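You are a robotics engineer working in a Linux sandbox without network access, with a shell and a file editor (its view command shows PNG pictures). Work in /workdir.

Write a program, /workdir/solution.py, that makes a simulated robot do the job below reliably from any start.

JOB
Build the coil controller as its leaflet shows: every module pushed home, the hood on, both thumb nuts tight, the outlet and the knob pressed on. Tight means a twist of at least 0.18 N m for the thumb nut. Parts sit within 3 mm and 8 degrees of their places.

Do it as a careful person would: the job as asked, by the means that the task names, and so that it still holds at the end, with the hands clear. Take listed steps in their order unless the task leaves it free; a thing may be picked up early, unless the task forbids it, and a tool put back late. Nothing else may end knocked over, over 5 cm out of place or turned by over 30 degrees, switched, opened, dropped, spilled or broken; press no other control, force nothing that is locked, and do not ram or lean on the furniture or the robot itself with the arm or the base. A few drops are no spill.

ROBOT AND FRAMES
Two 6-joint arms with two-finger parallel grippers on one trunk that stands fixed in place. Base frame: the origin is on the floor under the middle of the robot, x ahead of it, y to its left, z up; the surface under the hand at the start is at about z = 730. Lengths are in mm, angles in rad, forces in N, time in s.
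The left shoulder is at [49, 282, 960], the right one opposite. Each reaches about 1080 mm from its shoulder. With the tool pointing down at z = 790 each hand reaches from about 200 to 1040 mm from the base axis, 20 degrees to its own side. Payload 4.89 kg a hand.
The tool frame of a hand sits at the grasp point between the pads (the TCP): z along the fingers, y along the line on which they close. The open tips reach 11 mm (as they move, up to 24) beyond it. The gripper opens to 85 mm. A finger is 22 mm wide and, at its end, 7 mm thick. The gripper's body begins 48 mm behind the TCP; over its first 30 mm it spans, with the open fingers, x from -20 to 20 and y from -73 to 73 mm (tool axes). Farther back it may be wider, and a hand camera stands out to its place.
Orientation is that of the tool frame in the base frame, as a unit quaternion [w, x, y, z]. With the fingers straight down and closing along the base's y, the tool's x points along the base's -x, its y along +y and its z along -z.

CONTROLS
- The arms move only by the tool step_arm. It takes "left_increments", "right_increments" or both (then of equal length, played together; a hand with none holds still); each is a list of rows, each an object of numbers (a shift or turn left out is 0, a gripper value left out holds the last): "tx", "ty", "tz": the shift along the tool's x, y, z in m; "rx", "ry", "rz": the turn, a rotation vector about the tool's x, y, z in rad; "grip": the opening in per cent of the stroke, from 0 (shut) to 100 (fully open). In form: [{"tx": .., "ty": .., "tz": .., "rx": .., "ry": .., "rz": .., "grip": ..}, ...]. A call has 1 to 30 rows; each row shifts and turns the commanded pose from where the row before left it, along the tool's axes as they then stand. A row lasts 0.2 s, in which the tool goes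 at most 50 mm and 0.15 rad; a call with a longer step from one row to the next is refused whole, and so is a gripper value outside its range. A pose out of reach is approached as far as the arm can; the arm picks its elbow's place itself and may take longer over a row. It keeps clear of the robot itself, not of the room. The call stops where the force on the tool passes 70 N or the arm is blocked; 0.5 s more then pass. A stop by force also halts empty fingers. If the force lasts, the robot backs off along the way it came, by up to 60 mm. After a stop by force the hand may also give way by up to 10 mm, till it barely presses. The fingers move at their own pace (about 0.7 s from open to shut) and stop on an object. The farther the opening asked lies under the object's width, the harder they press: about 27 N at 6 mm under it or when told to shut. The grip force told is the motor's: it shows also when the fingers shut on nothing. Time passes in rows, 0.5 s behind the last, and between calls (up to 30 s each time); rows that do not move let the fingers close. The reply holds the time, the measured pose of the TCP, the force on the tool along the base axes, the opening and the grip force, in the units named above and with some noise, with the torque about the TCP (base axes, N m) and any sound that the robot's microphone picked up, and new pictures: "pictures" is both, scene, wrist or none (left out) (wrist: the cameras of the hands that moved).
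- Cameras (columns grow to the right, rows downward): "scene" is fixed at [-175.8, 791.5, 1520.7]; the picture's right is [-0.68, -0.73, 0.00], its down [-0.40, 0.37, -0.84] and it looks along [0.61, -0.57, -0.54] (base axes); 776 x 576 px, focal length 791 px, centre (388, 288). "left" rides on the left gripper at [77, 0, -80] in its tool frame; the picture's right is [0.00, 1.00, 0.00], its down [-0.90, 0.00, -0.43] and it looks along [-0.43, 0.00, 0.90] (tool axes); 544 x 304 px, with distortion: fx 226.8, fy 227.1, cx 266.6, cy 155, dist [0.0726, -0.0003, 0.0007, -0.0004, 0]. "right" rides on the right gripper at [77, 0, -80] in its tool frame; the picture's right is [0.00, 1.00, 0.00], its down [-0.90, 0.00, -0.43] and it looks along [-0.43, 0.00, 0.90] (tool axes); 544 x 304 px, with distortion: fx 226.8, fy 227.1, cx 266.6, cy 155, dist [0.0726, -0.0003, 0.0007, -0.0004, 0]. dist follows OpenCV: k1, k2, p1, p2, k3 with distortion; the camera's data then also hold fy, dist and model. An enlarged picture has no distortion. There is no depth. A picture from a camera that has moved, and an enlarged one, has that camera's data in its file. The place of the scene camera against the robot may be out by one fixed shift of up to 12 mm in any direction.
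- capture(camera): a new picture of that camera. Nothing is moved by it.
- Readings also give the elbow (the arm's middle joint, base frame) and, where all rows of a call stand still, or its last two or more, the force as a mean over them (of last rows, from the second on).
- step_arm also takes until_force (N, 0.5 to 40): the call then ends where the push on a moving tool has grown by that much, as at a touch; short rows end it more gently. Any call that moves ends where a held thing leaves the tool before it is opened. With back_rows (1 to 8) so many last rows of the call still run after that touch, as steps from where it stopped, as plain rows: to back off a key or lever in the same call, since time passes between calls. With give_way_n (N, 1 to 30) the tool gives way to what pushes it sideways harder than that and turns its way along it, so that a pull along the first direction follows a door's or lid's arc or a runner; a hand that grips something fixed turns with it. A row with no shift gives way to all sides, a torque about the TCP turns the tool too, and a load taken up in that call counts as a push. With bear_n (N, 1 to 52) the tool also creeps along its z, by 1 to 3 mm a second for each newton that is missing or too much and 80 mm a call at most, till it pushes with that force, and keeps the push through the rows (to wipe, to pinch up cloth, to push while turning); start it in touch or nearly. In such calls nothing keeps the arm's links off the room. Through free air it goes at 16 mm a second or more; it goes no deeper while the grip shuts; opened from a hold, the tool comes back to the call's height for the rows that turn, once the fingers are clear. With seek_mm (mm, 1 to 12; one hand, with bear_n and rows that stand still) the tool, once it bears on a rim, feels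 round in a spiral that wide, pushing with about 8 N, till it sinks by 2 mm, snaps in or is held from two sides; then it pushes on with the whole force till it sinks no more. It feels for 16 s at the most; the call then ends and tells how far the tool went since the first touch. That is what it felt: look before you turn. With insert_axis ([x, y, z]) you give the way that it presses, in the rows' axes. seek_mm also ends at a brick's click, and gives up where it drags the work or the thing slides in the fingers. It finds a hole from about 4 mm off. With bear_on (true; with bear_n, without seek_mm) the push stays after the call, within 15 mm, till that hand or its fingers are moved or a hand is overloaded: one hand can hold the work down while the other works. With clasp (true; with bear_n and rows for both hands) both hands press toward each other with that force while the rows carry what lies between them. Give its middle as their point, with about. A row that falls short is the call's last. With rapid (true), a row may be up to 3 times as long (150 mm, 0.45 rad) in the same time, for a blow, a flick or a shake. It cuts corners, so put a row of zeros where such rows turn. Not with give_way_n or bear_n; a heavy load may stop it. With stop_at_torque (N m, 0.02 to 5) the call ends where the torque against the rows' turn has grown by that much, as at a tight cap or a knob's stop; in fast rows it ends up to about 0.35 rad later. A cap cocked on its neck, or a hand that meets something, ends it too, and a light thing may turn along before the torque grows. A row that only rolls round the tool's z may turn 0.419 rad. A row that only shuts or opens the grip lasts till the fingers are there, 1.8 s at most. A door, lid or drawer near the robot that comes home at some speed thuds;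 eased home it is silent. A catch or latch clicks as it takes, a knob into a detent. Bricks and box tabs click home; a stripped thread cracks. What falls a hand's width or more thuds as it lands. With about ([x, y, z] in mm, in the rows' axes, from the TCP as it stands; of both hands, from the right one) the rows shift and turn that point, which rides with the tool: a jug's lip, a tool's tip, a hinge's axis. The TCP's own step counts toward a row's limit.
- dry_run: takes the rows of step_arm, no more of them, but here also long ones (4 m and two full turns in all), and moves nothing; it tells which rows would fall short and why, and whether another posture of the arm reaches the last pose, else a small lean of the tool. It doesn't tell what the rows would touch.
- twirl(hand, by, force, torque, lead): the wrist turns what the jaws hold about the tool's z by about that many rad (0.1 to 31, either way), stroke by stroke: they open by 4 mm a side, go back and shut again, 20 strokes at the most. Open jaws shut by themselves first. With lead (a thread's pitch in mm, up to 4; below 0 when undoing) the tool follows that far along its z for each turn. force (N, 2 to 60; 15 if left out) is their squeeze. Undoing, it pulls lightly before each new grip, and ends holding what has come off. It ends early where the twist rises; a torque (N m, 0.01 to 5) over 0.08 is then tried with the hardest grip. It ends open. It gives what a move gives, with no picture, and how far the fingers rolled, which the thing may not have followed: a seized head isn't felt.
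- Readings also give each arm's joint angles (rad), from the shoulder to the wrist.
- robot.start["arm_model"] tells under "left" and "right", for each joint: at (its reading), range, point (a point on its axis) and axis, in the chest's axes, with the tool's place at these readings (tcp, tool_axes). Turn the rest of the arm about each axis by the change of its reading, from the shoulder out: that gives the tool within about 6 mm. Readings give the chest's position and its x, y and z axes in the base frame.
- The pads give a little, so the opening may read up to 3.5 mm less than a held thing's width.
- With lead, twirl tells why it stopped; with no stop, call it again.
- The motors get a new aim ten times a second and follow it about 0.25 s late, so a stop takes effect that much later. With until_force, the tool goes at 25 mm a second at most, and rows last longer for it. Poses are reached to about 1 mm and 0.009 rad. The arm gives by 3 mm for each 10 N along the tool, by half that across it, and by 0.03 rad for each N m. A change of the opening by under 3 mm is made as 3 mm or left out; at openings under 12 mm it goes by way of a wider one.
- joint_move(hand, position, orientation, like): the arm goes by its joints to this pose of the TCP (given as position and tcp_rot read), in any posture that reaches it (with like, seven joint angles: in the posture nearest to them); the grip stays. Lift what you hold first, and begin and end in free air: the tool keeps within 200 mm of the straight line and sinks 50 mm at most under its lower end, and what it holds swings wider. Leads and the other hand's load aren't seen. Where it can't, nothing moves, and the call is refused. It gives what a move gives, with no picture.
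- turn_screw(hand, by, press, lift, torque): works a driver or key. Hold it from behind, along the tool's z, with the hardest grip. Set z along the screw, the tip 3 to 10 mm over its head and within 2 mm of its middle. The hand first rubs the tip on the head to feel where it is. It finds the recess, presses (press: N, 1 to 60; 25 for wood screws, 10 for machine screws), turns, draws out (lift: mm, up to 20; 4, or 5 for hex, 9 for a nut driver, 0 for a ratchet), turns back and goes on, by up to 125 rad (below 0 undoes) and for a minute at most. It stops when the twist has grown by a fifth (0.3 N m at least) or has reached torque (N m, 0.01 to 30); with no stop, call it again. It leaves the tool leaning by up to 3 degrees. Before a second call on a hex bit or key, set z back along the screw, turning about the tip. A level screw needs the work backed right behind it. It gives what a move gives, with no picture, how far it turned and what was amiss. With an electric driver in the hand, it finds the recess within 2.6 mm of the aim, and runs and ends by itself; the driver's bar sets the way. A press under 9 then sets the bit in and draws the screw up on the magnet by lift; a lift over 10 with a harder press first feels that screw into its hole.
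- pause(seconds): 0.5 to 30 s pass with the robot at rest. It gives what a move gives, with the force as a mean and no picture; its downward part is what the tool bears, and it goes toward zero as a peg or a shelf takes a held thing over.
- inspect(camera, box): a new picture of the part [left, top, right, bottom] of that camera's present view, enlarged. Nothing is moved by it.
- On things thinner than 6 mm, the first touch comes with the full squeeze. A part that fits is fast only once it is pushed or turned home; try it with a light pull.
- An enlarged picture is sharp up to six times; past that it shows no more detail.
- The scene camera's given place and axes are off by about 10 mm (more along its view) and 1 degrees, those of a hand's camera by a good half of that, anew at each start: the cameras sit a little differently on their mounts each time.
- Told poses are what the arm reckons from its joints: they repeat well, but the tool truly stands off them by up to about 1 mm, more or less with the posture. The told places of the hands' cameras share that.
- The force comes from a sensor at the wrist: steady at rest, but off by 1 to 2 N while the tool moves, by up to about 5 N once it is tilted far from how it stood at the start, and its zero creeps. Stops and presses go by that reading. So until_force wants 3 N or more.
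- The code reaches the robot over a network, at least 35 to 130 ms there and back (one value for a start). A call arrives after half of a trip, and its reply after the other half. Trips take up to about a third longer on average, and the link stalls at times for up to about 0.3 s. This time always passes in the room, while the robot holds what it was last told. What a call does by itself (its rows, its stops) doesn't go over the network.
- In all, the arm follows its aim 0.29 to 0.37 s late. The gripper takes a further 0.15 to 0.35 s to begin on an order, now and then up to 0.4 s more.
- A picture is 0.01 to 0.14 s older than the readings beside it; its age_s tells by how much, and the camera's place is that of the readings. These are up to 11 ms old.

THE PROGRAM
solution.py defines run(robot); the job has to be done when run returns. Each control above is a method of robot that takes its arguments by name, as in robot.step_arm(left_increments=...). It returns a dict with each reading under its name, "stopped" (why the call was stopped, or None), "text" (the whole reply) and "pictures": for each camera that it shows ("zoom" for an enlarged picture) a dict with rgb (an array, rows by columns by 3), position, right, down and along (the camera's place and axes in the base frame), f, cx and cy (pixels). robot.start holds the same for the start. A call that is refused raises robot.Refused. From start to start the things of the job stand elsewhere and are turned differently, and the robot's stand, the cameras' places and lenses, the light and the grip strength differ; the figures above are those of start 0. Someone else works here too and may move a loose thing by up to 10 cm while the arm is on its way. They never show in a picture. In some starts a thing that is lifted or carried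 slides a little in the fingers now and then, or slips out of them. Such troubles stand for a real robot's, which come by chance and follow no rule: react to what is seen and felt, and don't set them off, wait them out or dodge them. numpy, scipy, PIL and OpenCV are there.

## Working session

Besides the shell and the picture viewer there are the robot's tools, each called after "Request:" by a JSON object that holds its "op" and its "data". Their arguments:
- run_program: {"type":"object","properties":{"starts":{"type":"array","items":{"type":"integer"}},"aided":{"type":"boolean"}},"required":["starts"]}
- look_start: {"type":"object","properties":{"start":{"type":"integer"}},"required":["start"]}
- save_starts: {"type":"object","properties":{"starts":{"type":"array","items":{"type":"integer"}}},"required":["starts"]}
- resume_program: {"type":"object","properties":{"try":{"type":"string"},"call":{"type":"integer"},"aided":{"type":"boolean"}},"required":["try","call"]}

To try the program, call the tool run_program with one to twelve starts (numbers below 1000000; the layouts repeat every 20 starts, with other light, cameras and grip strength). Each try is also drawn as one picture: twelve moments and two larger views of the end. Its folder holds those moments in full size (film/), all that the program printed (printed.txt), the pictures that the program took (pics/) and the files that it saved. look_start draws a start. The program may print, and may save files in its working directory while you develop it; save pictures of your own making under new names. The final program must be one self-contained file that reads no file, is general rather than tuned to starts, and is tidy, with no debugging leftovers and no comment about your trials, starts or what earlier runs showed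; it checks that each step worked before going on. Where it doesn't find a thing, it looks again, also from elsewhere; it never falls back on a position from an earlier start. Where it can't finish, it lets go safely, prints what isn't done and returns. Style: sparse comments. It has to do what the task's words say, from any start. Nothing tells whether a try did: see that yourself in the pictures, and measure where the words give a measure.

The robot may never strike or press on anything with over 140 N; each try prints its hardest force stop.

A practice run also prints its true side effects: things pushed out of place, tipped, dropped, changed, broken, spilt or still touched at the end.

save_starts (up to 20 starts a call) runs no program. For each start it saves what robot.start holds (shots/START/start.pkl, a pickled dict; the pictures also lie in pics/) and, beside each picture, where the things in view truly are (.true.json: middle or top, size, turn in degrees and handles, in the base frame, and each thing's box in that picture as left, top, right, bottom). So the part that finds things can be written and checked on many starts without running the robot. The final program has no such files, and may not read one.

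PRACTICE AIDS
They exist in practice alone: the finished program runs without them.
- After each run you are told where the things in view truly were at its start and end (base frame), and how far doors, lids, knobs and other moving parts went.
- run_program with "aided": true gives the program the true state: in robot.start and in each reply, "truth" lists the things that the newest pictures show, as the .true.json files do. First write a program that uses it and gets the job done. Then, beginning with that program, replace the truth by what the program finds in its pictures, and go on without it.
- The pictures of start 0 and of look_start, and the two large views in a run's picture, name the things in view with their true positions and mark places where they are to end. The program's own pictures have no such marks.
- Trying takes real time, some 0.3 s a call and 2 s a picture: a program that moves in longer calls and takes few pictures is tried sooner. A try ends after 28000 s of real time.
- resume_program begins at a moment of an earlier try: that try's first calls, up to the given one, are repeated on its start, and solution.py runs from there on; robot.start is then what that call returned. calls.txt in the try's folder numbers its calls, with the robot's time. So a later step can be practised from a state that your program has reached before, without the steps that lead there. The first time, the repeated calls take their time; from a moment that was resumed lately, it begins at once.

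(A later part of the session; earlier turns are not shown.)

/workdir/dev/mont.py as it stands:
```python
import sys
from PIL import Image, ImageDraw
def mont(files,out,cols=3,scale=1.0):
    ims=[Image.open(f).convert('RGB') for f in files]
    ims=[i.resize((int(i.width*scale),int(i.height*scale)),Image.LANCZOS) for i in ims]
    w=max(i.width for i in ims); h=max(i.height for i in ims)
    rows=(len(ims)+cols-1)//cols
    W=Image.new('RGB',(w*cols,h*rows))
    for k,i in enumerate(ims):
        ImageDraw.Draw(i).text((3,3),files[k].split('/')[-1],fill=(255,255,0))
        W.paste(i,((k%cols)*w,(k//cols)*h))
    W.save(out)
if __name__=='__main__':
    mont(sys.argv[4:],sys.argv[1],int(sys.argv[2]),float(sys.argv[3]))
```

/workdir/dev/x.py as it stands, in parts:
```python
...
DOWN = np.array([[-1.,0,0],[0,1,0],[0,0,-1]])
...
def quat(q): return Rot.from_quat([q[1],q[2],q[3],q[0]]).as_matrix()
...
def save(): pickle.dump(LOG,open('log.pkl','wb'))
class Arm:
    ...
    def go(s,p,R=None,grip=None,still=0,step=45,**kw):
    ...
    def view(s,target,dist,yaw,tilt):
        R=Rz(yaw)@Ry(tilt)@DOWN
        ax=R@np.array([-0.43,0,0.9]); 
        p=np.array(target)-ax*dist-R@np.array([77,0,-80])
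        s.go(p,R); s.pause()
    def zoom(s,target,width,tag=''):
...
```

Request:
{"op": "run_program", "data": {"starts": [4], "aided": true}}

```text
start 4: the program ran to its end; ended at 39 s after 35 calls; force stops 0; side effects: none; picture: runs/004_start4/film.png
truly, at the start (base frame, mm): controller hood middle [726.0, -270.0, 778.0], turned -5.0 degrees; power module middle [608.0, 375.0, 757.0], turned -90.0 degrees; heat sink middle [543.0, 230.0, 743.0], turned -88.0 degrees; relay middle [728.0, 305.0, 756.0], turned -90.0 degrees; capacitor middle [668.0, 385.0, 756.0], turned -90.0 degrees; control card middle [787.0, 261.0, 736.0], turned -89.0 degrees; probe module middle [727.0, 211.0, 737.0], turned 70.0 degrees; plug-in fuse middle [672.0, 435.0, 737.0], turned 10.0 degrees; thumb nut middle [589.0, -128.0, 743.0], turned 89.0 degrees; thumb nut middle [588.0, -174.0, 743.0], turned 89.0 degrees; coil outlet middle [587.0, -222.0, 745.0], turned -91.0 degrees; heat knob middle [586.0, -270.0, 744.0], turned -91.0 degrees; hood mat middle [672.0, -202.0, 734.0], turned -91.0 degrees; module block middle [668.0, 325.0, 738.0], turned -90.0 degrees; controller chassis middle [658.0, 80.0, 770.0], turned -90.0 degrees; teal t-shirt middle [701.0, -482.0, 774.0], its own corners (two of the hem, then the upper outer ends) [[693.0, -388.0, 733.0], [720.0, -492.0, 732.0], [572.0, -401.0, 742.0], [760.0, -413.0, 731.0]], the middle of its top edge [669.0, -592.0, 734.0], 12% lying open
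truly, at the end (base frame, mm): controller hood middle [726.0, -270.0, 778.0], turned -5.0 degrees; power module middle [608.0, 375.0, 757.0], turned -90.0 degrees; heat sink middle [543.0, 230.0, 743.0], turned -88.0 degrees; relay middle [728.0, 305.0, 756.0], turned -90.0 degrees; capacitor middle [668.0, 385.0, 756.0], turned -90.0 degrees; control card middle [787.0, 261.0, 736.0], turned -89.0 degrees; probe module middle [727.0, 211.0, 737.0], turned 70.0 degrees; plug-in fuse middle [672.0, 435.0, 737.0], turned 10.0 degrees; thumb nut middle [589.0, -128.0, 743.0], turned 89.0 degrees; thumb nut middle [588.0, -174.0, 743.0], turned 89.0 degrees; coil outlet middle [587.0, -222.0, 745.0], turned -91.0 degrees; heat knob middle [586.0, -270.0, 744.0], turned -91.0 degrees; controller chassis middle [658.0, 80.0, 770.0], turned -90.0 degrees; controller leaflet middle [912.0, 64.0, 863.0], turned -91.0 degrees; module block middle [668.0, 325.0, 738.0], turned -90.0 degrees; hood mat middle [672.0, -202.0, 734.0], turned -91.0 degrees
go [ 480. -350. 1050.] -> [-0.2 -0.4 -0.4] [0.002 0.    0.   ] None 1.8 [0.1, 0.2, 0.3] 85.2
go [692.3  80.  869.2] -> [ 0.32   0.5   -0.232] [-0.002  0.004 -0.002] None 4.8 [-0.6, 0.0, -0.4] 85.2
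  pause [ 0.52   0.9   -0.232] [-0.002  0.004 -0.002] [-1.0, -0.4, -0.4] 85.2
go [636.1  80.  872. ] -> [0.6 1.4 0.4] [0.004 0.    0.   ] None 7.5 [-0.1, -0.2, -0.9] 85.2
  pause [0.7 1.4 0.4] [0.004 0.    0.   ] [-0.4, 0.0, -0.1] 85.2
go [599.5  80.  859.9] -> [ 0.153  0.4   -0.956] [-0.002  0.001  0.   ] None 11.0 [0.3, 0.0, -0.1] 85.2
  pause [ 0.153  0.3   -0.856] [-0.002  0.001  0.   ] [0.3, 0.2, -0.1] 85.2
go [651.7  73.5 873.6] -> [ 0.548 -0.364 -0.252] [ 0.004 -0.003  0.   ] None 14.3 [-0.4, 0.0, 0.0] 85.2
  pause [ 0.448 -0.264 -0.352] [ 0.004 -0.003 -0.002] [-0.8, 0.1, -0.2] 85.2
go [658.   60.7 901.7] -> [ 0.315 -0.248 -0.305] [0.004 0.008 0.001] None 17.6 [-0.3, 0.4, -0.6] 85.2
  pause [ 0.315 -0.148 -0.505] [ 0.004  0.005 -0.003] [-0.4, 0.2, -0.3] 85.2
go [651.7  86.5 873.6] -> [ 0.248  0.764 -0.452] [ 0.003 -0.007 -0.003] None 23.0 [0.2, -0.3, -0.6] 85.2
  pause [-0.052  0.464 -0.452] [ 0.002 -0.007 -0.001] [-0.2, -0.2, -0.6] 85.2
go [658.   99.3 901.7] -> [ 0.015  0.548 -0.905] [-0.007 -0.001 -0.001] None 26.2 [-0.8, -0.4, -0.6] 85.2
  pause [ 0.015  0.448 -0.905] [-0.007 -0.     0.   ] [-0.6, -0.1, -0.8] 85.2
go [608.3  80.  986.2] -> [ 0.972  0.    -0.464] [ 0.004 -0.004 -0.002] None 30.6 [0.1, -0.6, -0.4] 85.2
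  pause [ 0.872  0.    -0.464] [ 0.004 -0.004 -0.004] [-0.2, -0.3, -0.5] 85.2
3.25 times; it has an f, cx and cy of its own dict_keys(['stopped', 'text', '3.25 times; it has an f, cx and cy of its own', 'truth', 'pictures'])
  pause [ 0.872  0.    -0.464] [ 0.004 -0.004 -0.004] [0.0, -0.4, -0.2] 85.2
  pause [ 0.872  0.    -0.464] [ 0.004 -0.004 -0.004] [0.0, -0.4, -0.2] 85.2
go [659.   80.  845.4] -> [ 0.272  0.    -0.399] [ 0.006 -0.006 -0.004] None 37.1 [-0.7, 0.3, 0.2] 85.2
  pause [ 0.272  0.    -0.899] [ 0.004 -0.004 -0.004] [-0.6, 0.1, -0.3] 85.2
```

```bash
cd /workdir; P=runs/004_start4/pics; python3 - <<'E'
import pickle,numpy as np,sys
sys.path.insert(0,'dev')
from x import *
L=pickle.load(open('runs/004_start4/log.pkl','rb'))
for e in L:
    c=e['pic']; A=np.array([c['right'],c['down'],c['along']]).T
    print(e['R'].T@(c['position']-e['p']), (e['R'].T@A).round(4).T.ravel(), c['f'],c['cx'],c['cy'],e['box'])
print(L[0]['truth'])
for s in range(6):
    d=pickle.load(open(f'shots/{s}/start.pkl','rb'))
    for h in ('left','right'):
        c=d['pictures'][h]; R=quat(d[h+'_tcp_rot']); A=np.array([c['right'],c['down'],c['along']]).T
        print(s,h,R.T@(c['position']-np.array(d[h+'_position'])),(R.T@A).round(4).T.ravel())
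E
python3 dev/mont.py /tmp/a.png 3 1 $(ls $P/*zoom.png | head -8); python3 dev/mont.py /tmp/b.png 3 1 $(ls $P/*zoom.png | tail -6)
```

```text
[ 76.557   0.494 -81.068] [-0.     1.    -0.001 -0.903 -0.    -0.429 -0.429  0.001  0.903] 487.8 272.9 155.7 [np.float64(137.2063148726322), np.float64(81.97384157823859), np.float64(394.69218913384043), np.float64(225.86300660656087)]
[ 76.2     0.422 -80.399] [-0.001  1.     0.001 -0.902 -0.    -0.431 -0.431 -0.001  0.902] 487.8 276.0 155.7 [np.float64(136.2215242986426), np.float64(82.37385776745566), np.float64(393.2034568393825), np.float64(225.98140830492798)]
[ 75.868   0.564 -80.414] [-0.001  1.     0.    -0.903 -0.    -0.429 -0.429 -0.     0.903] 488.0 270.9 153.6 [np.float64(137.58561470411524), np.float64(83.24183612174959), np.float64(395.5009650306063), np.float64(227.37100248067105)]
[ 76.13   -0.059 -80.734] [-0.001  1.     0.001 -0.903  0.    -0.429 -0.429 -0.001  0.903] 488.0 271.9 153.6 [np.float64(137.90828449821421), np.float64(83.366654443449), np.float64(395.2793405456599), np.float64(227.19165635231573)]
[ 76.479  -0.65  -80.728] [ 0.001  1.     0.    -0.903  0.001 -0.431 -0.431  0.     0.903] 550.8 273.2 154.8 [np.float64(152.42265450400544), np.float64(90.85183647537309), np.float64(380.3489967402811), np.float64(218.22243948976245)]
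[ 76.571   0.71  -80.647] [-0.     1.     0.001 -0.903  0.    -0.43  -0.43  -0.001  0.903] 488.9 272.9 150.4 [np.float64(137.4843947826687), np.float64(84.54932237870727), np.float64(394.5812923462039), np.float64(228.22111807597693)]
[ 77.483   0.806 -80.747] [ 0.001  1.     0.001 -0.903  0.001 -0.431 -0.43  -0.     0.903] 550.6 268.5 152.4 [np.float64(153.52700867984248), np.float64(91.96091039554322), np.float64(381.52148046458586), np.float64(219.3695858046645)]
[ 76.194   0.251 -80.725] [ 0.     1.     0.    -0.903  0.001 -0.43  -0.43  -0.     0.903] 737.2 272.1 153.7 [np.float64(181.53739122708305), np.float64(107.89527635504683), np.float64(350.7435397564991), np.float64(202.45165347442642)]
[ 76.084   0.351 -80.635] [-0.     1.     0.    -0.903 -0.    -0.429 -0.429 -0.     0.903] 1228.2 665.5 365.4 [np.float64(141.11570395531538), np.float64(86.79187948528894), np.float64(243.68240164389982), np.float64(144.10856348773316)]
[ 76.084   0.351 -80.635] [-0.     1.     0.    -0.903 -0.    -0.429 -0.429 -0.     0.903] 1147.0 274.9 354.4 [np.float64(212.17460936884066), np.float64(85.33837957740818), np.float64(319.73870116916197), np.float64(145.44772499523478)]
[ 76.084   0.351 -80.635] [-0.     1.     0.    -0.903 -0.    -0.429 -0.429 -0.     0.903] 1225.8 -115.2 370.3 [np.float64(288.1114532871854), np.float64(86.09089431528037), np.float64(390.664308098478), np.float64(143.39984259217914)]
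[ 76.084   0.351 -80.635] [-0.     1.     0.    -0.903 -0.    -0.429 -0.429 -0.     0.903] 1367.8 661.4 -64.5 [np.float64(155.0121658161479), np.float64(165.84352002106846), np.float64(247.24136391730508), np.float64(217.38336601877398)]
[ 76.084   0.351 -80.635] [-0.     1.     0.    -0.903 -0.    -0.429 -0.429 -0.     0.903] 1289.3 275.0 -49.7 [np.float64(218.44022609027746), np.float64(164.26370648534441), np.float64(314.2521068872165), np.float64(217.80563987186918)]
[ 76.084   0.351 -80.635] [-0.     1.     0.    -0.903 -0.    -0.429 -0.429 -0.     0.903] 1347.7 -108.1 -58.4 [np.float64(285.36115549073986), np.float64(165.11398401704), np.float64(377.58028147385403), np.float64(216.64820147819202)]
[{'name': 'controller hood', 'centre': [726.0, -270.0, 778.0], 'size': [180.0, 130.0, 80.0], 'yaw': -5.0, 'tilt': 4, 'foot_top_z': [730.0, 826.0]}, {'name': 'power module', 'centre': [608.0, 375.0, 757.0], 'size': [48.0, 28.0, 40.0], 'yaw': -90.0, 'tilt': 0, 'foot_top_z': [737.0, 777.0]}, {'name': 'heat sink', 'centre': [543.0, 230.0, 743.0], 'size': [34.0, 26.0, 41.0], 'yaw': -88.0, 'tilt': 90, 'foot_top_z': [730.0, 756.0]}, {'name': 'relay', 'centre': [728.0, 305.0, 756.0], 'size': [26.0, 24.0, 39.0], 'yaw': -90.0, 'tilt': 0, 'foot_top_z': [737.0, 776.0]}, {'name': 'capacitor', 'centre': [668.0, 385.0, 756.0], 'size': [20.0, 20.0, 39.0], 'yaw': -90.0, 'tilt': 0, 'foot_top_z': [737.0, 776.0]}, {'name': 'control card', 'centre': [787.0, 261.0, 736.0], 'size': [46.0, 12.0, 42.0], 'yaw': -89.0, 'tilt': 90, 'foot_top_z': [730.0, 742.0]}, {'name': 'probe module', 'centre': [727.0, 211.0, 737.0], 'size': [20.0, 15.0, 35.0], 'yaw': 70.0, 'tilt': 90, 'foot_top_z': [730.0, 745.0]}, {'name': 'plug-in fuse', 'centre': [672.0, 435.0, 737.0], 'size': [15.0, 15.0, 31.0], 'yaw': 10.0,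 'tilt': 90, 'foot_top_z': [730.0, 745.0]}, {'name': 'thumb nut', 'centre': [589.0, -128.0, 743.0], 'size': [26.0, 26.0, 18.0], 'yaw': 89.0, 'tilt': 0, 'foot_top_z': [734.0, 752.0]}, {'name': 'thumb nut', 'centre': [588.0, -174.0, 743.0], 'size': [26.0, 26.0, 18.0], 'yaw': 89.0, 'tilt': 0, 'foot_top_z': [734.0, 752.0]}, {'name': 'coil outlet', 'centre': [587.0, -222.0, 745.0], 'size': [25.0, 25.0, 22.0], 'yaw': -91.0, 'tilt': 0, 'foot_top_z': [734.0, 756.0]}, {'name': 'heat knob', 'centre': [586.0, -270.0, 744.0], 'size': [30.0, 30.0, 20.0], 'yaw': -91.0, 'tilt': 0, 'foot_top_z': [734.0, 754.0]}, {'name': 'controller chassis', 'centre': [658.0, 80.0, 770.0], 'size': [186.0, 136.0, 81.0], 'yaw': -90.0, 'tilt': 0, 'foot_top_z': [730.0, 811.0]}, {'name': 'controller leaflet', 'centre': [912.0, 64.0, 863.0], 'size': [420.0, 193.0, 265.0], 'yaw': -91.0, 'tilt': 0, 'foot_top_z': [730.0, 995.0]}, {'name': 'module block', 'centre': [668.0, 325.0, 738.0], 'size': [190.0, 180.0, 16.0], 'yaw': -90.0, 'tilt': 0, 'foot_top_z': [730.0, 746.0]}, {'name': 'hood mat', 'centre': [672.0, -202.0, 734.0], 'size': [210.0, 240.0, 9.0], 'yaw': -91.0, 'tilt': 0, 'foot_top_z': [730.0, 739.0]}]
0 left [ 76.4  -0.8 -80.7] [ 0.001  1.     0.    -0.902  0.001 -0.431 -0.431  0.     0.902]
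0 right [ 77.    0.5 -80.1] [ 0.001  1.     0.    -0.902  0.001 -0.432 -0.432  0.     0.902]
1 left [ 77.1  -0.7 -80.7] [-0.001  1.    -0.001 -0.903 -0.001 -0.43  -0.43   0.     0.903]
1 right [ 77.    0.6 -80.3] [-0.001  1.     0.001 -0.903 -0.    -0.43  -0.43  -0.001  0.903]
2 left [ 77.924   0.324 -80.888] [-0.001  1.     0.001 -0.902  0.    -0.431 -0.431 -0.001  0.902]
2 right [ 76.2    -0.048 -80.4  ] [-0.002  1.     0.001 -0.903 -0.001 -0.43  -0.43  -0.001  0.903]
3 left [ 77.699  -0.555 -80.6  ] [ 0.001  1.    -0.002 -0.902  0.    -0.431 -0.431  0.002  0.902]
3 right [ 76.4   0.4 -80.3] [ 0.001  1.    -0.002 -0.902 -0.    -0.431 -0.431  0.002  0.902]
4 left [ 76.      0.239 -80.501] [ 0.     1.    -0.    -0.903  0.    -0.429 -0.429  0.     0.903]
4 right [ 77.5  -0.5 -80.3] [ 0.     1.     0.001 -0.903  0.001 -0.43  -0.43  -0.001  0.903]
5 left [ 76.3    -0.738 -80.902] [-0.     1.     0.002 -0.903  0.001 -0.429 -0.429 -0.002  0.903]
5 right [ 77.4   0.4 -80.5] [ 0.001  1.     0.001 -0.903  0.002 -0.429 -0.429 -0.001  0.903]
```

View /tmp/a.png

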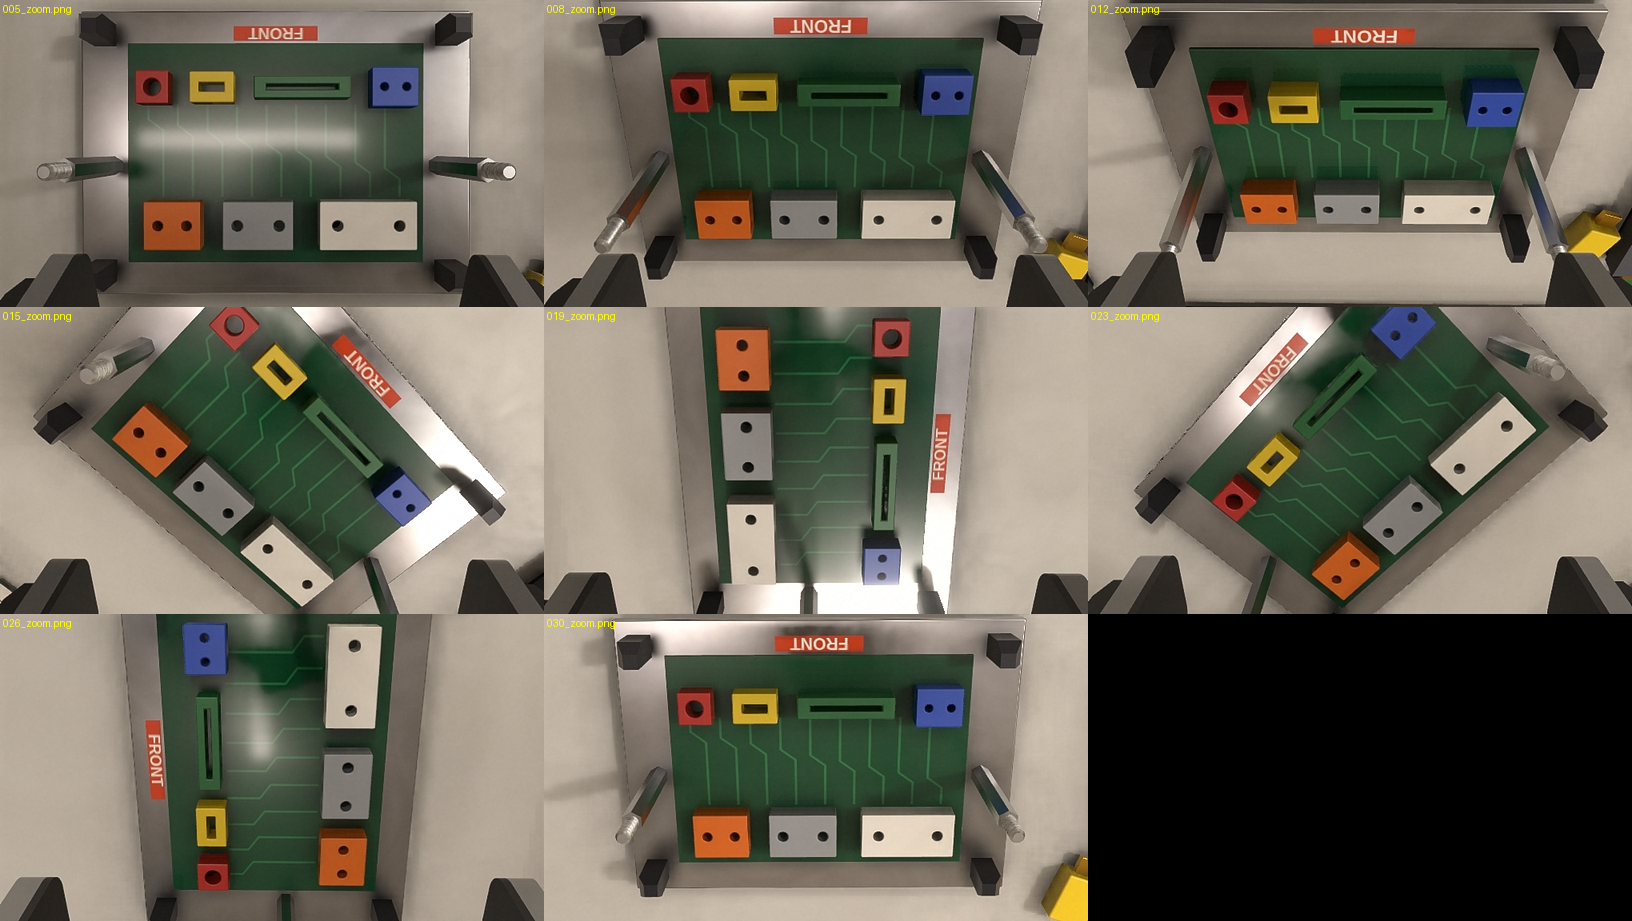

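View /tmp/b.png

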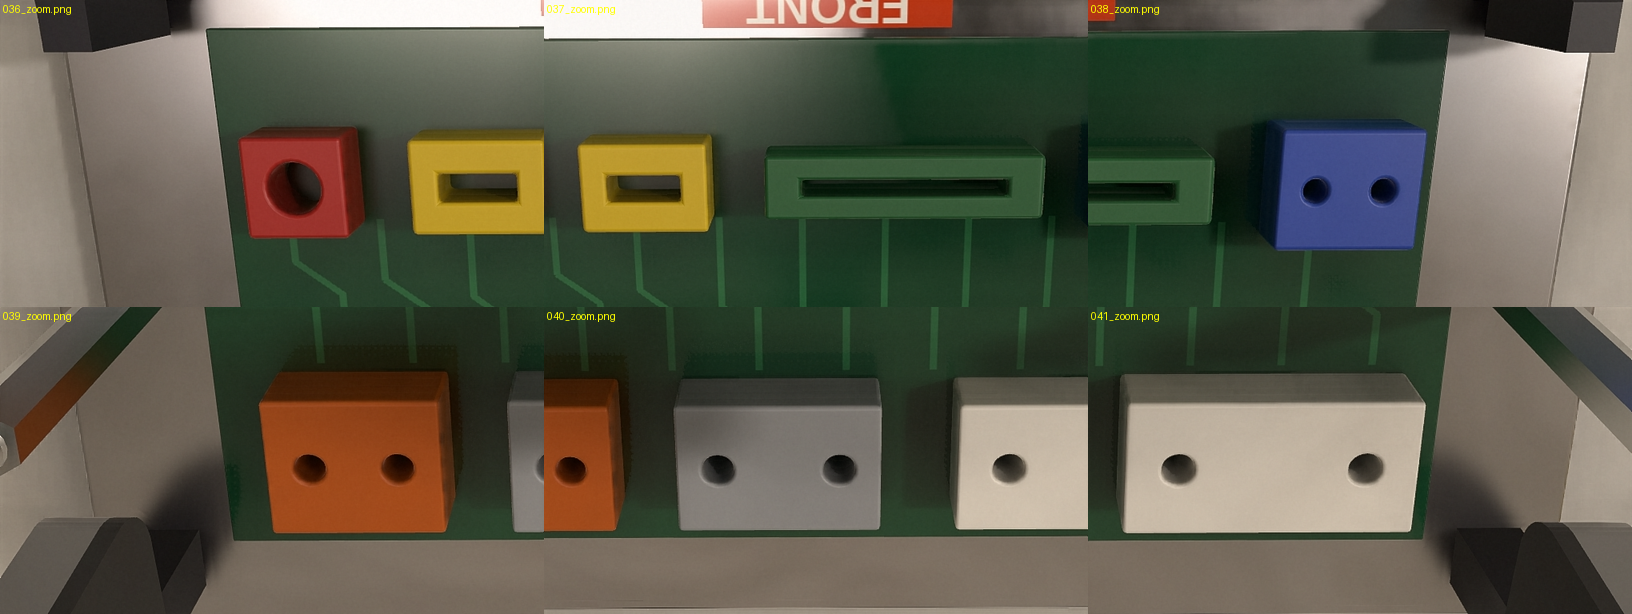

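```bash
cd /workdir; cat > solution.py <<'E'
import sys; sys.path.insert(0,'/workdir/dev')
from x import *
def run(robot):
    L=Arm(robot,'left'); R=Arm(robot,'right')
    T={}
    for t in robot.start['truth']: T.setdefault(t['name'],[]).append(t)
    R.go([480,-350,1050],DOWN)
    C=np.array(T['controller chassis'][0]['centre']); C[2]=745
    def cal(A):
        for yaw,tilt,d in [(0,0.44,230),(0,-0.3,230),(1.57,0.1,280),(-1.57,0.1,280)]:
            A.view(C,d,yaw,tilt); A.zoom(C,260,'chassis')
    cal(L)
    for n in ['power module','heat sink','relay','capacitor','control card','probe module','plug-in fuse']:
        c=T[n][0]['centre']
        for yaw,tilt in [(-1.3,-0.2),(0,-0.2),(1.3,-0.2),(0,0.44)]:
            L.view(c,215,yaw,tilt); L.zoom(c,110,n)
    L.go([480,400,1050],DOWN)
    cal(R)
    for n in ['thumb nut','coil outlet','heat knob']:
        c=T[n][0]['centre']
        for yaw,tilt in [(0,-0.45),(0,0.44)]:
            R.view(c,235,yaw,tilt); R.zoom(c,90,n)
    c=np.array(T['controller hood'][0]['centre'])+[0,0,20]
    for yaw,tilt in [(-1.3,-0.2),(0,-0.3),(0,0.44),(1.3,-0.2)]:
        R.view(c,260,yaw,tilt); R.zoom(c,330,'hood'); R.zoom(c+[0,0,20],130,'hood')
    save()
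E
```

```text
(no output)
```

Request:
{"op": "run_program", "data": {"starts": [4,5], "aided": true}}

```text
start 4: the program ran to its end; ended at 195 s after 144 calls; force stops 0; side effects: none; picture: runs/005_start4/film.png
truly, at the start (base frame, mm): controller hood middle [726.0, -270.0, 778.0], turned -5.0 degrees; power module middle [608.0, 375.0, 757.0], turned -90.0 degrees; heat sink middle [543.0, 230.0, 743.0], turned -88.0 degrees; relay middle [728.0, 305.0, 756.0], turned -90.0 degrees; capacitor middle [668.0, 385.0, 756.0], turned -90.0 degrees; control card middle [787.0, 261.0, 736.0], turned -89.0 degrees; probe module middle [727.0, 211.0, 737.0], turned 70.0 degrees; plug-in fuse middle [672.0, 435.0, 737.0], turned 10.0 degrees; thumb nut middle [589.0, -128.0, 743.0], turned 89.0 degrees; thumb nut middle [588.0, -174.0, 743.0], turned 89.0 degrees; coil outlet middle [587.0, -222.0, 745.0], turned -91.0 degrees; heat knob middle [586.0, -270.0, 744.0], turned -91.0 degrees; hood mat middle [672.0, -202.0, 734.0], turned -91.0 degrees; module block middle [668.0, 325.0, 738.0], turned -90.0 degrees; controller chassis middle [658.0, 80.0, 770.0], turned -90.0 degrees; teal t-shirt middle [701.0, -482.0, 774.0], its own corners (two of the hem, then the upper outer ends) [[693.0, -388.0, 733.0], [720.0, -492.0, 732.0], [572.0, -401.0, 742.0], [760.0, -413.0, 731.0]], the middle of its top edge [669.0, -592.0, 734.0], 12% lying open
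truly, at the end (base frame, mm): controller hood middle [726.0, -270.0, 778.0], turned -5.0 degrees; power module middle [608.0, 375.0, 757.0], turned -90.0 degrees; heat sink middle [543.0, 230.0, 743.0], turned -88.0 degrees; relay middle [728.0, 305.0, 756.0], turned -90.0 degrees; capacitor middle [668.0, 385.0, 756.0], turned -90.0 degrees; control card middle [787.0, 261.0, 736.0], turned -89.0 degrees; probe module middle [727.0, 211.0, 737.0], turned 70.0 degrees; plug-in fuse middle [672.0, 435.0, 737.0], turned 10.0 degrees; thumb nut middle [589.0, -128.0, 743.0], turned 89.0 degrees; thumb nut middle [588.0, -174.0, 743.0], turned 89.0 degrees; coil outlet middle [587.0, -222.0, 745.0], turned -91.0 degrees; heat knob middle [586.0, -270.0, 744.0], turned -91.0 degrees; teal t-shirt middle [701.0, -482.0, 774.0], its own corners (two of the hem, then the upper outer ends) [[693.0, -388.0, 733.0], [720.0, -492.0, 732.0], [572.0, -401.0, 742.0], [760.0, -413.0, 731.0]], the middle of its top edge [669.0, -592.0, 734.0], 12% lying open; hood mat middle [672.0, -202.0, 734.0], turned -91.0 degrees; module block middle [668.0, 325.0, 738.0], turned -90.0 degrees
868] [-0.004  0.005  0.001] None 141.2 [-0.3, -0.9, 0.3] 85.2
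  pause [-0.68  -0.1   -0.132] [-0.     0.004  0.002] [-0.5, -0.5, 0.0] 85.2
go [599.5  80.  859.9] -> [-0.247 -0.9   -0.156] [ 0.002 -0.001 -0.   ] None 144.3 [1.0, 0.2, 0.7] 85.2
  pause [-0.347 -0.5   -0.156] [ 0.    -0.003  0.002] [0.8, 0.3, 0.7] 85.2
go [658.   54.  920.5] -> [-0.479 -0.388  0.327] [ 0.001  0.002 -0.001] None 148.8 [-0.3, -0.2, 0.5] 85.2
  pause [-0.379 -0.488  0.227] [-0.     0.001  0.001] [-0.3, 0.0, 0.1] 85.2
go [658.  106.  920.5] -> [-0.179 -0.312  0.127] [ 0.    -0.002 -0.001] None 155.5 [0.6, -0.3, 0.9] 85.2
  pause [-0.079 -0.312  0.127] [ 0.    -0.002  0.001] [0.4, -0.2, 0.7] 85.2
go [ 510.1 -128.   850.9] -> [ 0.254 -1.2    0.552] [ 0.002  0.006 -0.   ] None 159.9 [1.1, 0.5, 1.1] 85.2
  pause [-0.246 -0.9    0.452] [-0.001  0.004 -0.004] [0.9, 0.5, 1.3] 85.2
go [ 623.3 -128.   872.2] -> [-0.152 -0.2    1.281] [0.001 0.002 0.004] None 163.3 [-0.5, -0.7, 0.3] 85.2
  pause [-0.152 -0.5    0.481] [0.001 0.002 0.004] [-0.6, -0.8, 0.1] 85.2
go [ 508.1 -222.   852.9] -> [ 0.254 -0.8    0.952] [0.003 0.006 0.004] None 166.7 [1.2, 0.4, 0.9] 85.2
  pause [ 0.354 -0.3    0.552] [0.003 0.002 0.004] [1.1, 0.3, 1.0] 85.2
go [ 621.3 -222.   874.2] -> [ 0.048 -0.1    1.181] [-0.001  0.002  0.006] None 170.1 [-0.7, -0.9, 0.1] 85.2
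  pause [ 0.348 -0.3    0.881] [-0.001  0.002  0.006] [-0.9, -0.7, 0.1] 85.2
go [ 507.1 -270.   851.9] -> [ 0.554 -1.4    0.952] [-0.001  0.002  0.006] None 173.6 [0.8, 0.3, 1.0] 85.2
  pause [ 0.754 -1.2    0.652] [-0.001 -0.     0.006] [1.0, 0.6, 0.9] 85.2
go [ 620.3 -270.   873.2] -> [ 0.448 -0.8    1.481] [0.    0.004 0.   ] None 177.0 [-1.0, -0.6, -0.1] 85.2
  pause [ 0.448 -0.8    0.981] [0.    0.004 0.   ] [-0.8, -0.8, 0.1] 85.2
go [ 708.7 -207.7  942. ] -> [ 0.308 -0.144  1.583] [ 0.003 -0.001  0.005] None 181.2 [-0.4, -0.3, 0.0] 85.2
  pause [ 0.408 -0.344  1.383] [ 0.003 -0.001  0.005] [-0.3, -0.2, -0.1] 85.2
go [ 647.2 -270.   934.8] -> [ 0.556 -0.9    0.562] [0.003 0.003 0.006] None 185.3 [1.3, 0.2, 0.8] 85.2
  pause [ 0.256 -0.9    0.862] [0.002 0.003 0.002] [1.0, 0.0, 0.7] 85.2
go [ 760.1 -270.   952.2] -> [ 0.391 -0.2    0.446] [-0.003  0.001  0.004] None 188.8 [0.0, -0.8, -0.3] 85.2
  pause [ 0.191 -0.2    0.846] [-0.001  0.001  0.004] [-0.2, -0.2, -0.2] 85.2
go [ 708.7 -332.3  942. ] -> [ 0.508 -0.656  0.983] [ 0.005 -0.     0.002] None 193.1 [1.1, 0.1, 1.0] 85.2
  pause [ 0.408 -0.456  1.083] [ 0.003 -0.002 -0.   ] [1.1, 0.0, 1.0] 85.2

start 5: the program ran to its end; ended at 196 s after 144 calls; force stops 0; side effects: none; picture: runs/005_start5/film.png
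truly, at the start (base frame, mm): controller hood middle [766.0, -270.0, 779.0], turned 108.0 degrees; power module middle [609.0, 306.0, 746.0], turned -107.0 degrees; heat sink middle [718.0, 267.0, 757.0], turned -90.0 degrees; relay middle [851.0, 207.0, 742.0], turned -98.0 degrees; capacitor middle [529.0, 240.0, 740.0], turned 93.0 degrees; control card middle [778.0, 325.0, 758.0], turned -90.0 degrees; probe module middle [658.0, 225.0, 754.0], turned -90.0 degrees; plug-in fuse middle [718.0, 207.0, 752.0], turned -90.0 degrees; thumb nut middle [734.0, -117.0, 739.0], turned -138.0 degrees; thumb nut middle [642.0, -203.0, 743.0], turned 89.0 degrees; coil outlet middle [641.0, -251.0, 745.0], turned -91.0 degrees; heat knob middle [639.0, -299.0, 744.0], turned -91.0 degrees; hood mat middle [726.0, -231.0, 734.0], turned -91.0 degrees; module block middle [718.0, 275.0, 738.0], turned -90.0 degrees; controller chassis middle [708.0, 30.0, 770.0], turned -90.0 degrees; teal t-shirt middle [751.0, -532.0, 774.0], its own corners (two of the hem, then the upper outer ends) [[743.0, -438.0, 733.0], [770.0, -542.0, 732.0], [622.0, -451.0, 742.0], [810.0, -463.0, 731.0]], the middle of its top edge [719.0, -642.0, 734.0], 12% lying open
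truly, at the end (base frame, mm): controller hood middle [766.0, -270.0, 779.0], turned 108.0 degrees; power module middle [609.0, 306.0, 746.0], turned -107.0 degrees; heat sink middle [718.0, 267.0, 757.0], turned -90.0 degrees; relay middle [851.0, 207.0, 742.0], turned -98.0 degrees; capacitor middle [529.0, 240.0, 740.0], turned 93.0 degrees; control card middle [778.0, 325.0, 758.0], turned -90.0 degrees; probe module middle [658.0, 225.0, 754.0], turned -90.0 degrees; plug-in fuse middle [718.0, 207.0, 752.0], turned -90.0 degrees; thumb nut middle [734.0, -117.0, 739.0], turned -138.0 degrees; thumb nut middle [642.0, -203.0, 743.0], turned 89.0 degrees; coil outlet middle [641.0, -251.0, 745.0], turned -91.0 degrees; heat knob middle [639.0, -299.0, 744.0], turned -91.0 degrees; hood mat middle [726.0, -231.0, 734.0], turned -91.0 degrees; teal t-shirt middle [751.0, -532.0, 774.0], its own corners (two of the hem, then the upper outer ends) [[743.0, -438.0, 733.0], [770.0, -542.0, 732.0], [622.0, -451.0, 742.0], [810.0, -463.0, 731.0]], the middle of its top edge [719.0, -642.0, 734.0], 12% lying open; module block middle [718.0, 275.0, 738.0], turned -90.0 degrees; controller chassis middle [708.0, 30.0, 770.0], turned -90.0 degrees
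 0.668] [0.002 0.004 0.   ] None 141.7 [1.0, 0.9, 0.9] 85.3
  pause [-2.18  -2.5    1.168] [0.002 0.004 0.   ] [0.9, 0.9, 1.0] 85.3
go [649.5  30.  859.9] -> [-1.847 -2.4    0.544] [0.    0.003 0.   ] None 145.1 [-0.8, -0.1, -1.4] 85.3
  pause [-1.747 -2.1    0.444] [-0.002  0.001  0.002] [-0.5, 0.4, -1.4] 85.3
go [708.    4.  920.5] -> [-2.379 -2.788  0.527] [-0.01   0.002 -0.001] None 149.7 [0.4, 0.5, -0.6] 85.3
  pause [-2.479 -2.688  0.627] [-0.01   0.002 -0.001] [0.4, 0.4, -0.3] 85.3
go [708.   56.  920.5] -> [-1.979 -2.412  0.827] [ 0.003  0.001 -0.002] None 156.4 [0.4, -0.3, -0.2] 85.3
  pause [-1.879 -2.912  1.027] [ 0.003  0.001 -0.001] [0.4, -0.1, 0.0] 85.3
go [ 655.1 -117.   846.9] -> [-1.346 -2.6    1.352] [-0.001  0.01   0.006] None 160.8 [0.4, -0.1, -0.2] 85.3
  pause [-1.446 -2.3    1.152] [-0.002  0.008  0.002] [0.3, 0.0, -0.3] 85.3
go [ 768.3 -117.   868.2] -> [-1.252 -2.5    2.181] [-0.001  0.009  0.004] None 164.2 [0.3, 0.4, 0.8] 85.3
  pause [-1.852 -2.9    1.581] [-0.001  0.007  0.004] [0.2, 0.5, 0.8] 85.3
go [ 562.1 -251.   852.9] -> [-1.546 -3.    -0.148] [-0.001  0.006 -0.004] None 167.8 [-0.2, -0.6, -1.6] 85.3
  pause [-1.046 -2.5    0.052] [-0.001  0.006 -0.004] [-0.4, -0.5, -1.8] 85.3
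go [ 675.3 -251.   874.2] -> [-1.952 -2.6    0.781] [0.002 0.011 0.002] None 171.3 [0.4, 0.2, 0.9] 85.3
  pause [-1.952 -2.8    0.681] [0.002 0.013 0.002] [0.5, 0.2, 0.8] 85.3
go [ 560.1 -299.   851.9] -> [-1.546 -3.     0.252] [0.001 0.012 0.004] None 174.8 [0.2, 0.1, -0.8] 85.3
  pause [-1.246 -2.7   -0.048] [0.003 0.01  0.004] [0.3, 0.0, -0.9] 85.3
go [ 673.3 -299.   873.2] -> [-1.052 -2.5    0.781] [-0.001  0.011  0.004] None 178.4 [-0.3, 0.5, 1.0] 85.3
  pause [-1.352 -2.7    0.981] [-0.001  0.011  0.004] [-0.1, 0.7, 1.2] 85.3
go [ 748.7 -207.7  943. ] -> [-2.092 -2.344  1.183] [ 0.005  0.002 -0.   ] None 182.6 [-0.4, -0.1, -0.1] 85.3
  pause [-2.292 -2.244  1.383] [0.006 0.002 0.002] [-0.2, 0.1, -0.1] 85.3
go [ 687.2 -270.   935.8] -> [-2.244 -3.1    1.562] [0.002 0.011 0.002] None 186.8 [0.1, 0.2, -0.6] 85.3
  pause [-2.344 -2.9    1.262] [ 0.002  0.009 -0.   ] [0.3, 0.1, -0.3] 85.3
go [ 800.1 -270.   953.2] -> [-2.409 -2.6    1.646] [-0.002  0.009 -0.   ] None 190.2 [0.6, 1.3, 0.3] 85.3
  pause [-2.309 -3.     1.646] [-0.002  0.007 -0.   ] [0.5, 1.0, 0.8] 85.3
go [ 748.7 -332.3  943. ] -> [-2.392 -2.656  2.083] [-0.006 -0.001  0.   ] None 194.6 [0.5, 0.4, -0.3] 85.3
  pause [-2.192 -2.556  1.883] [-0.005 -0.002 -0.003] [0.4, 0.6, -0.5] 85.3
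```

```bash
cd /workdir; cat > dev/showlog.py <<'E'
import sys,pickle
from PIL import Image, ImageDraw
def show(entries,out,cols=3,scale=1.0):
    ims=[Image.fromarray(e) if not isinstance(e,tuple) else Image.fromarray(e[0]) for e in entries]
    ims=[i.resize((int(i.width*scale),int(i.height*scale)),Image.LANCZOS) for i in ims]
    w=max(i.width for i in ims); h=max(i.height for i in ims)
    W=Image.new('RGB',(w*cols,h*((len(ims)+cols-1)//cols)))
    for k,i in enumerate(ims):
        if isinstance(entries[k],tuple): ImageDraw.Draw(i).text((3,3),str(entries[k][1]),fill=(255,255,0))
        W.paste(i,((k%cols)*w,(k//cols)*h))
    W.save(out)
E
python3 - <<'E'
import sys,pickle; sys.path.insert(0,'dev')
from showlog import show
A=pickle.load(open('runs/005_start4/log.pkl','rb'));B=pickle.load(open('runs/005_start5/log.pkl','rb'))
def sel(L,n): return [(e['pic']['rgb'][:,90:454],i) for i,e in enumerate(L) if e['tag']==n]
show(sel(A,'power module')+sel(B,'power module')+sel(A,'heat sink')+sel(B,'heat sink'),'/tmp/a.png',4)
show(sel(A,'relay')+sel(B,'relay')+sel(A,'capacitor')+sel(B,'capacitor'),'/tmp/b.png',4)
show(sel(A,'control card')+sel(B,'control card')+sel(A,'probe module')+sel(B,'probe module')[:2]+sel(A,'plug-in fuse')[:1]+sel(B,'plug-in fuse')[:1],'/tmp/c.png',4)
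E
```

```text
(no output)
```

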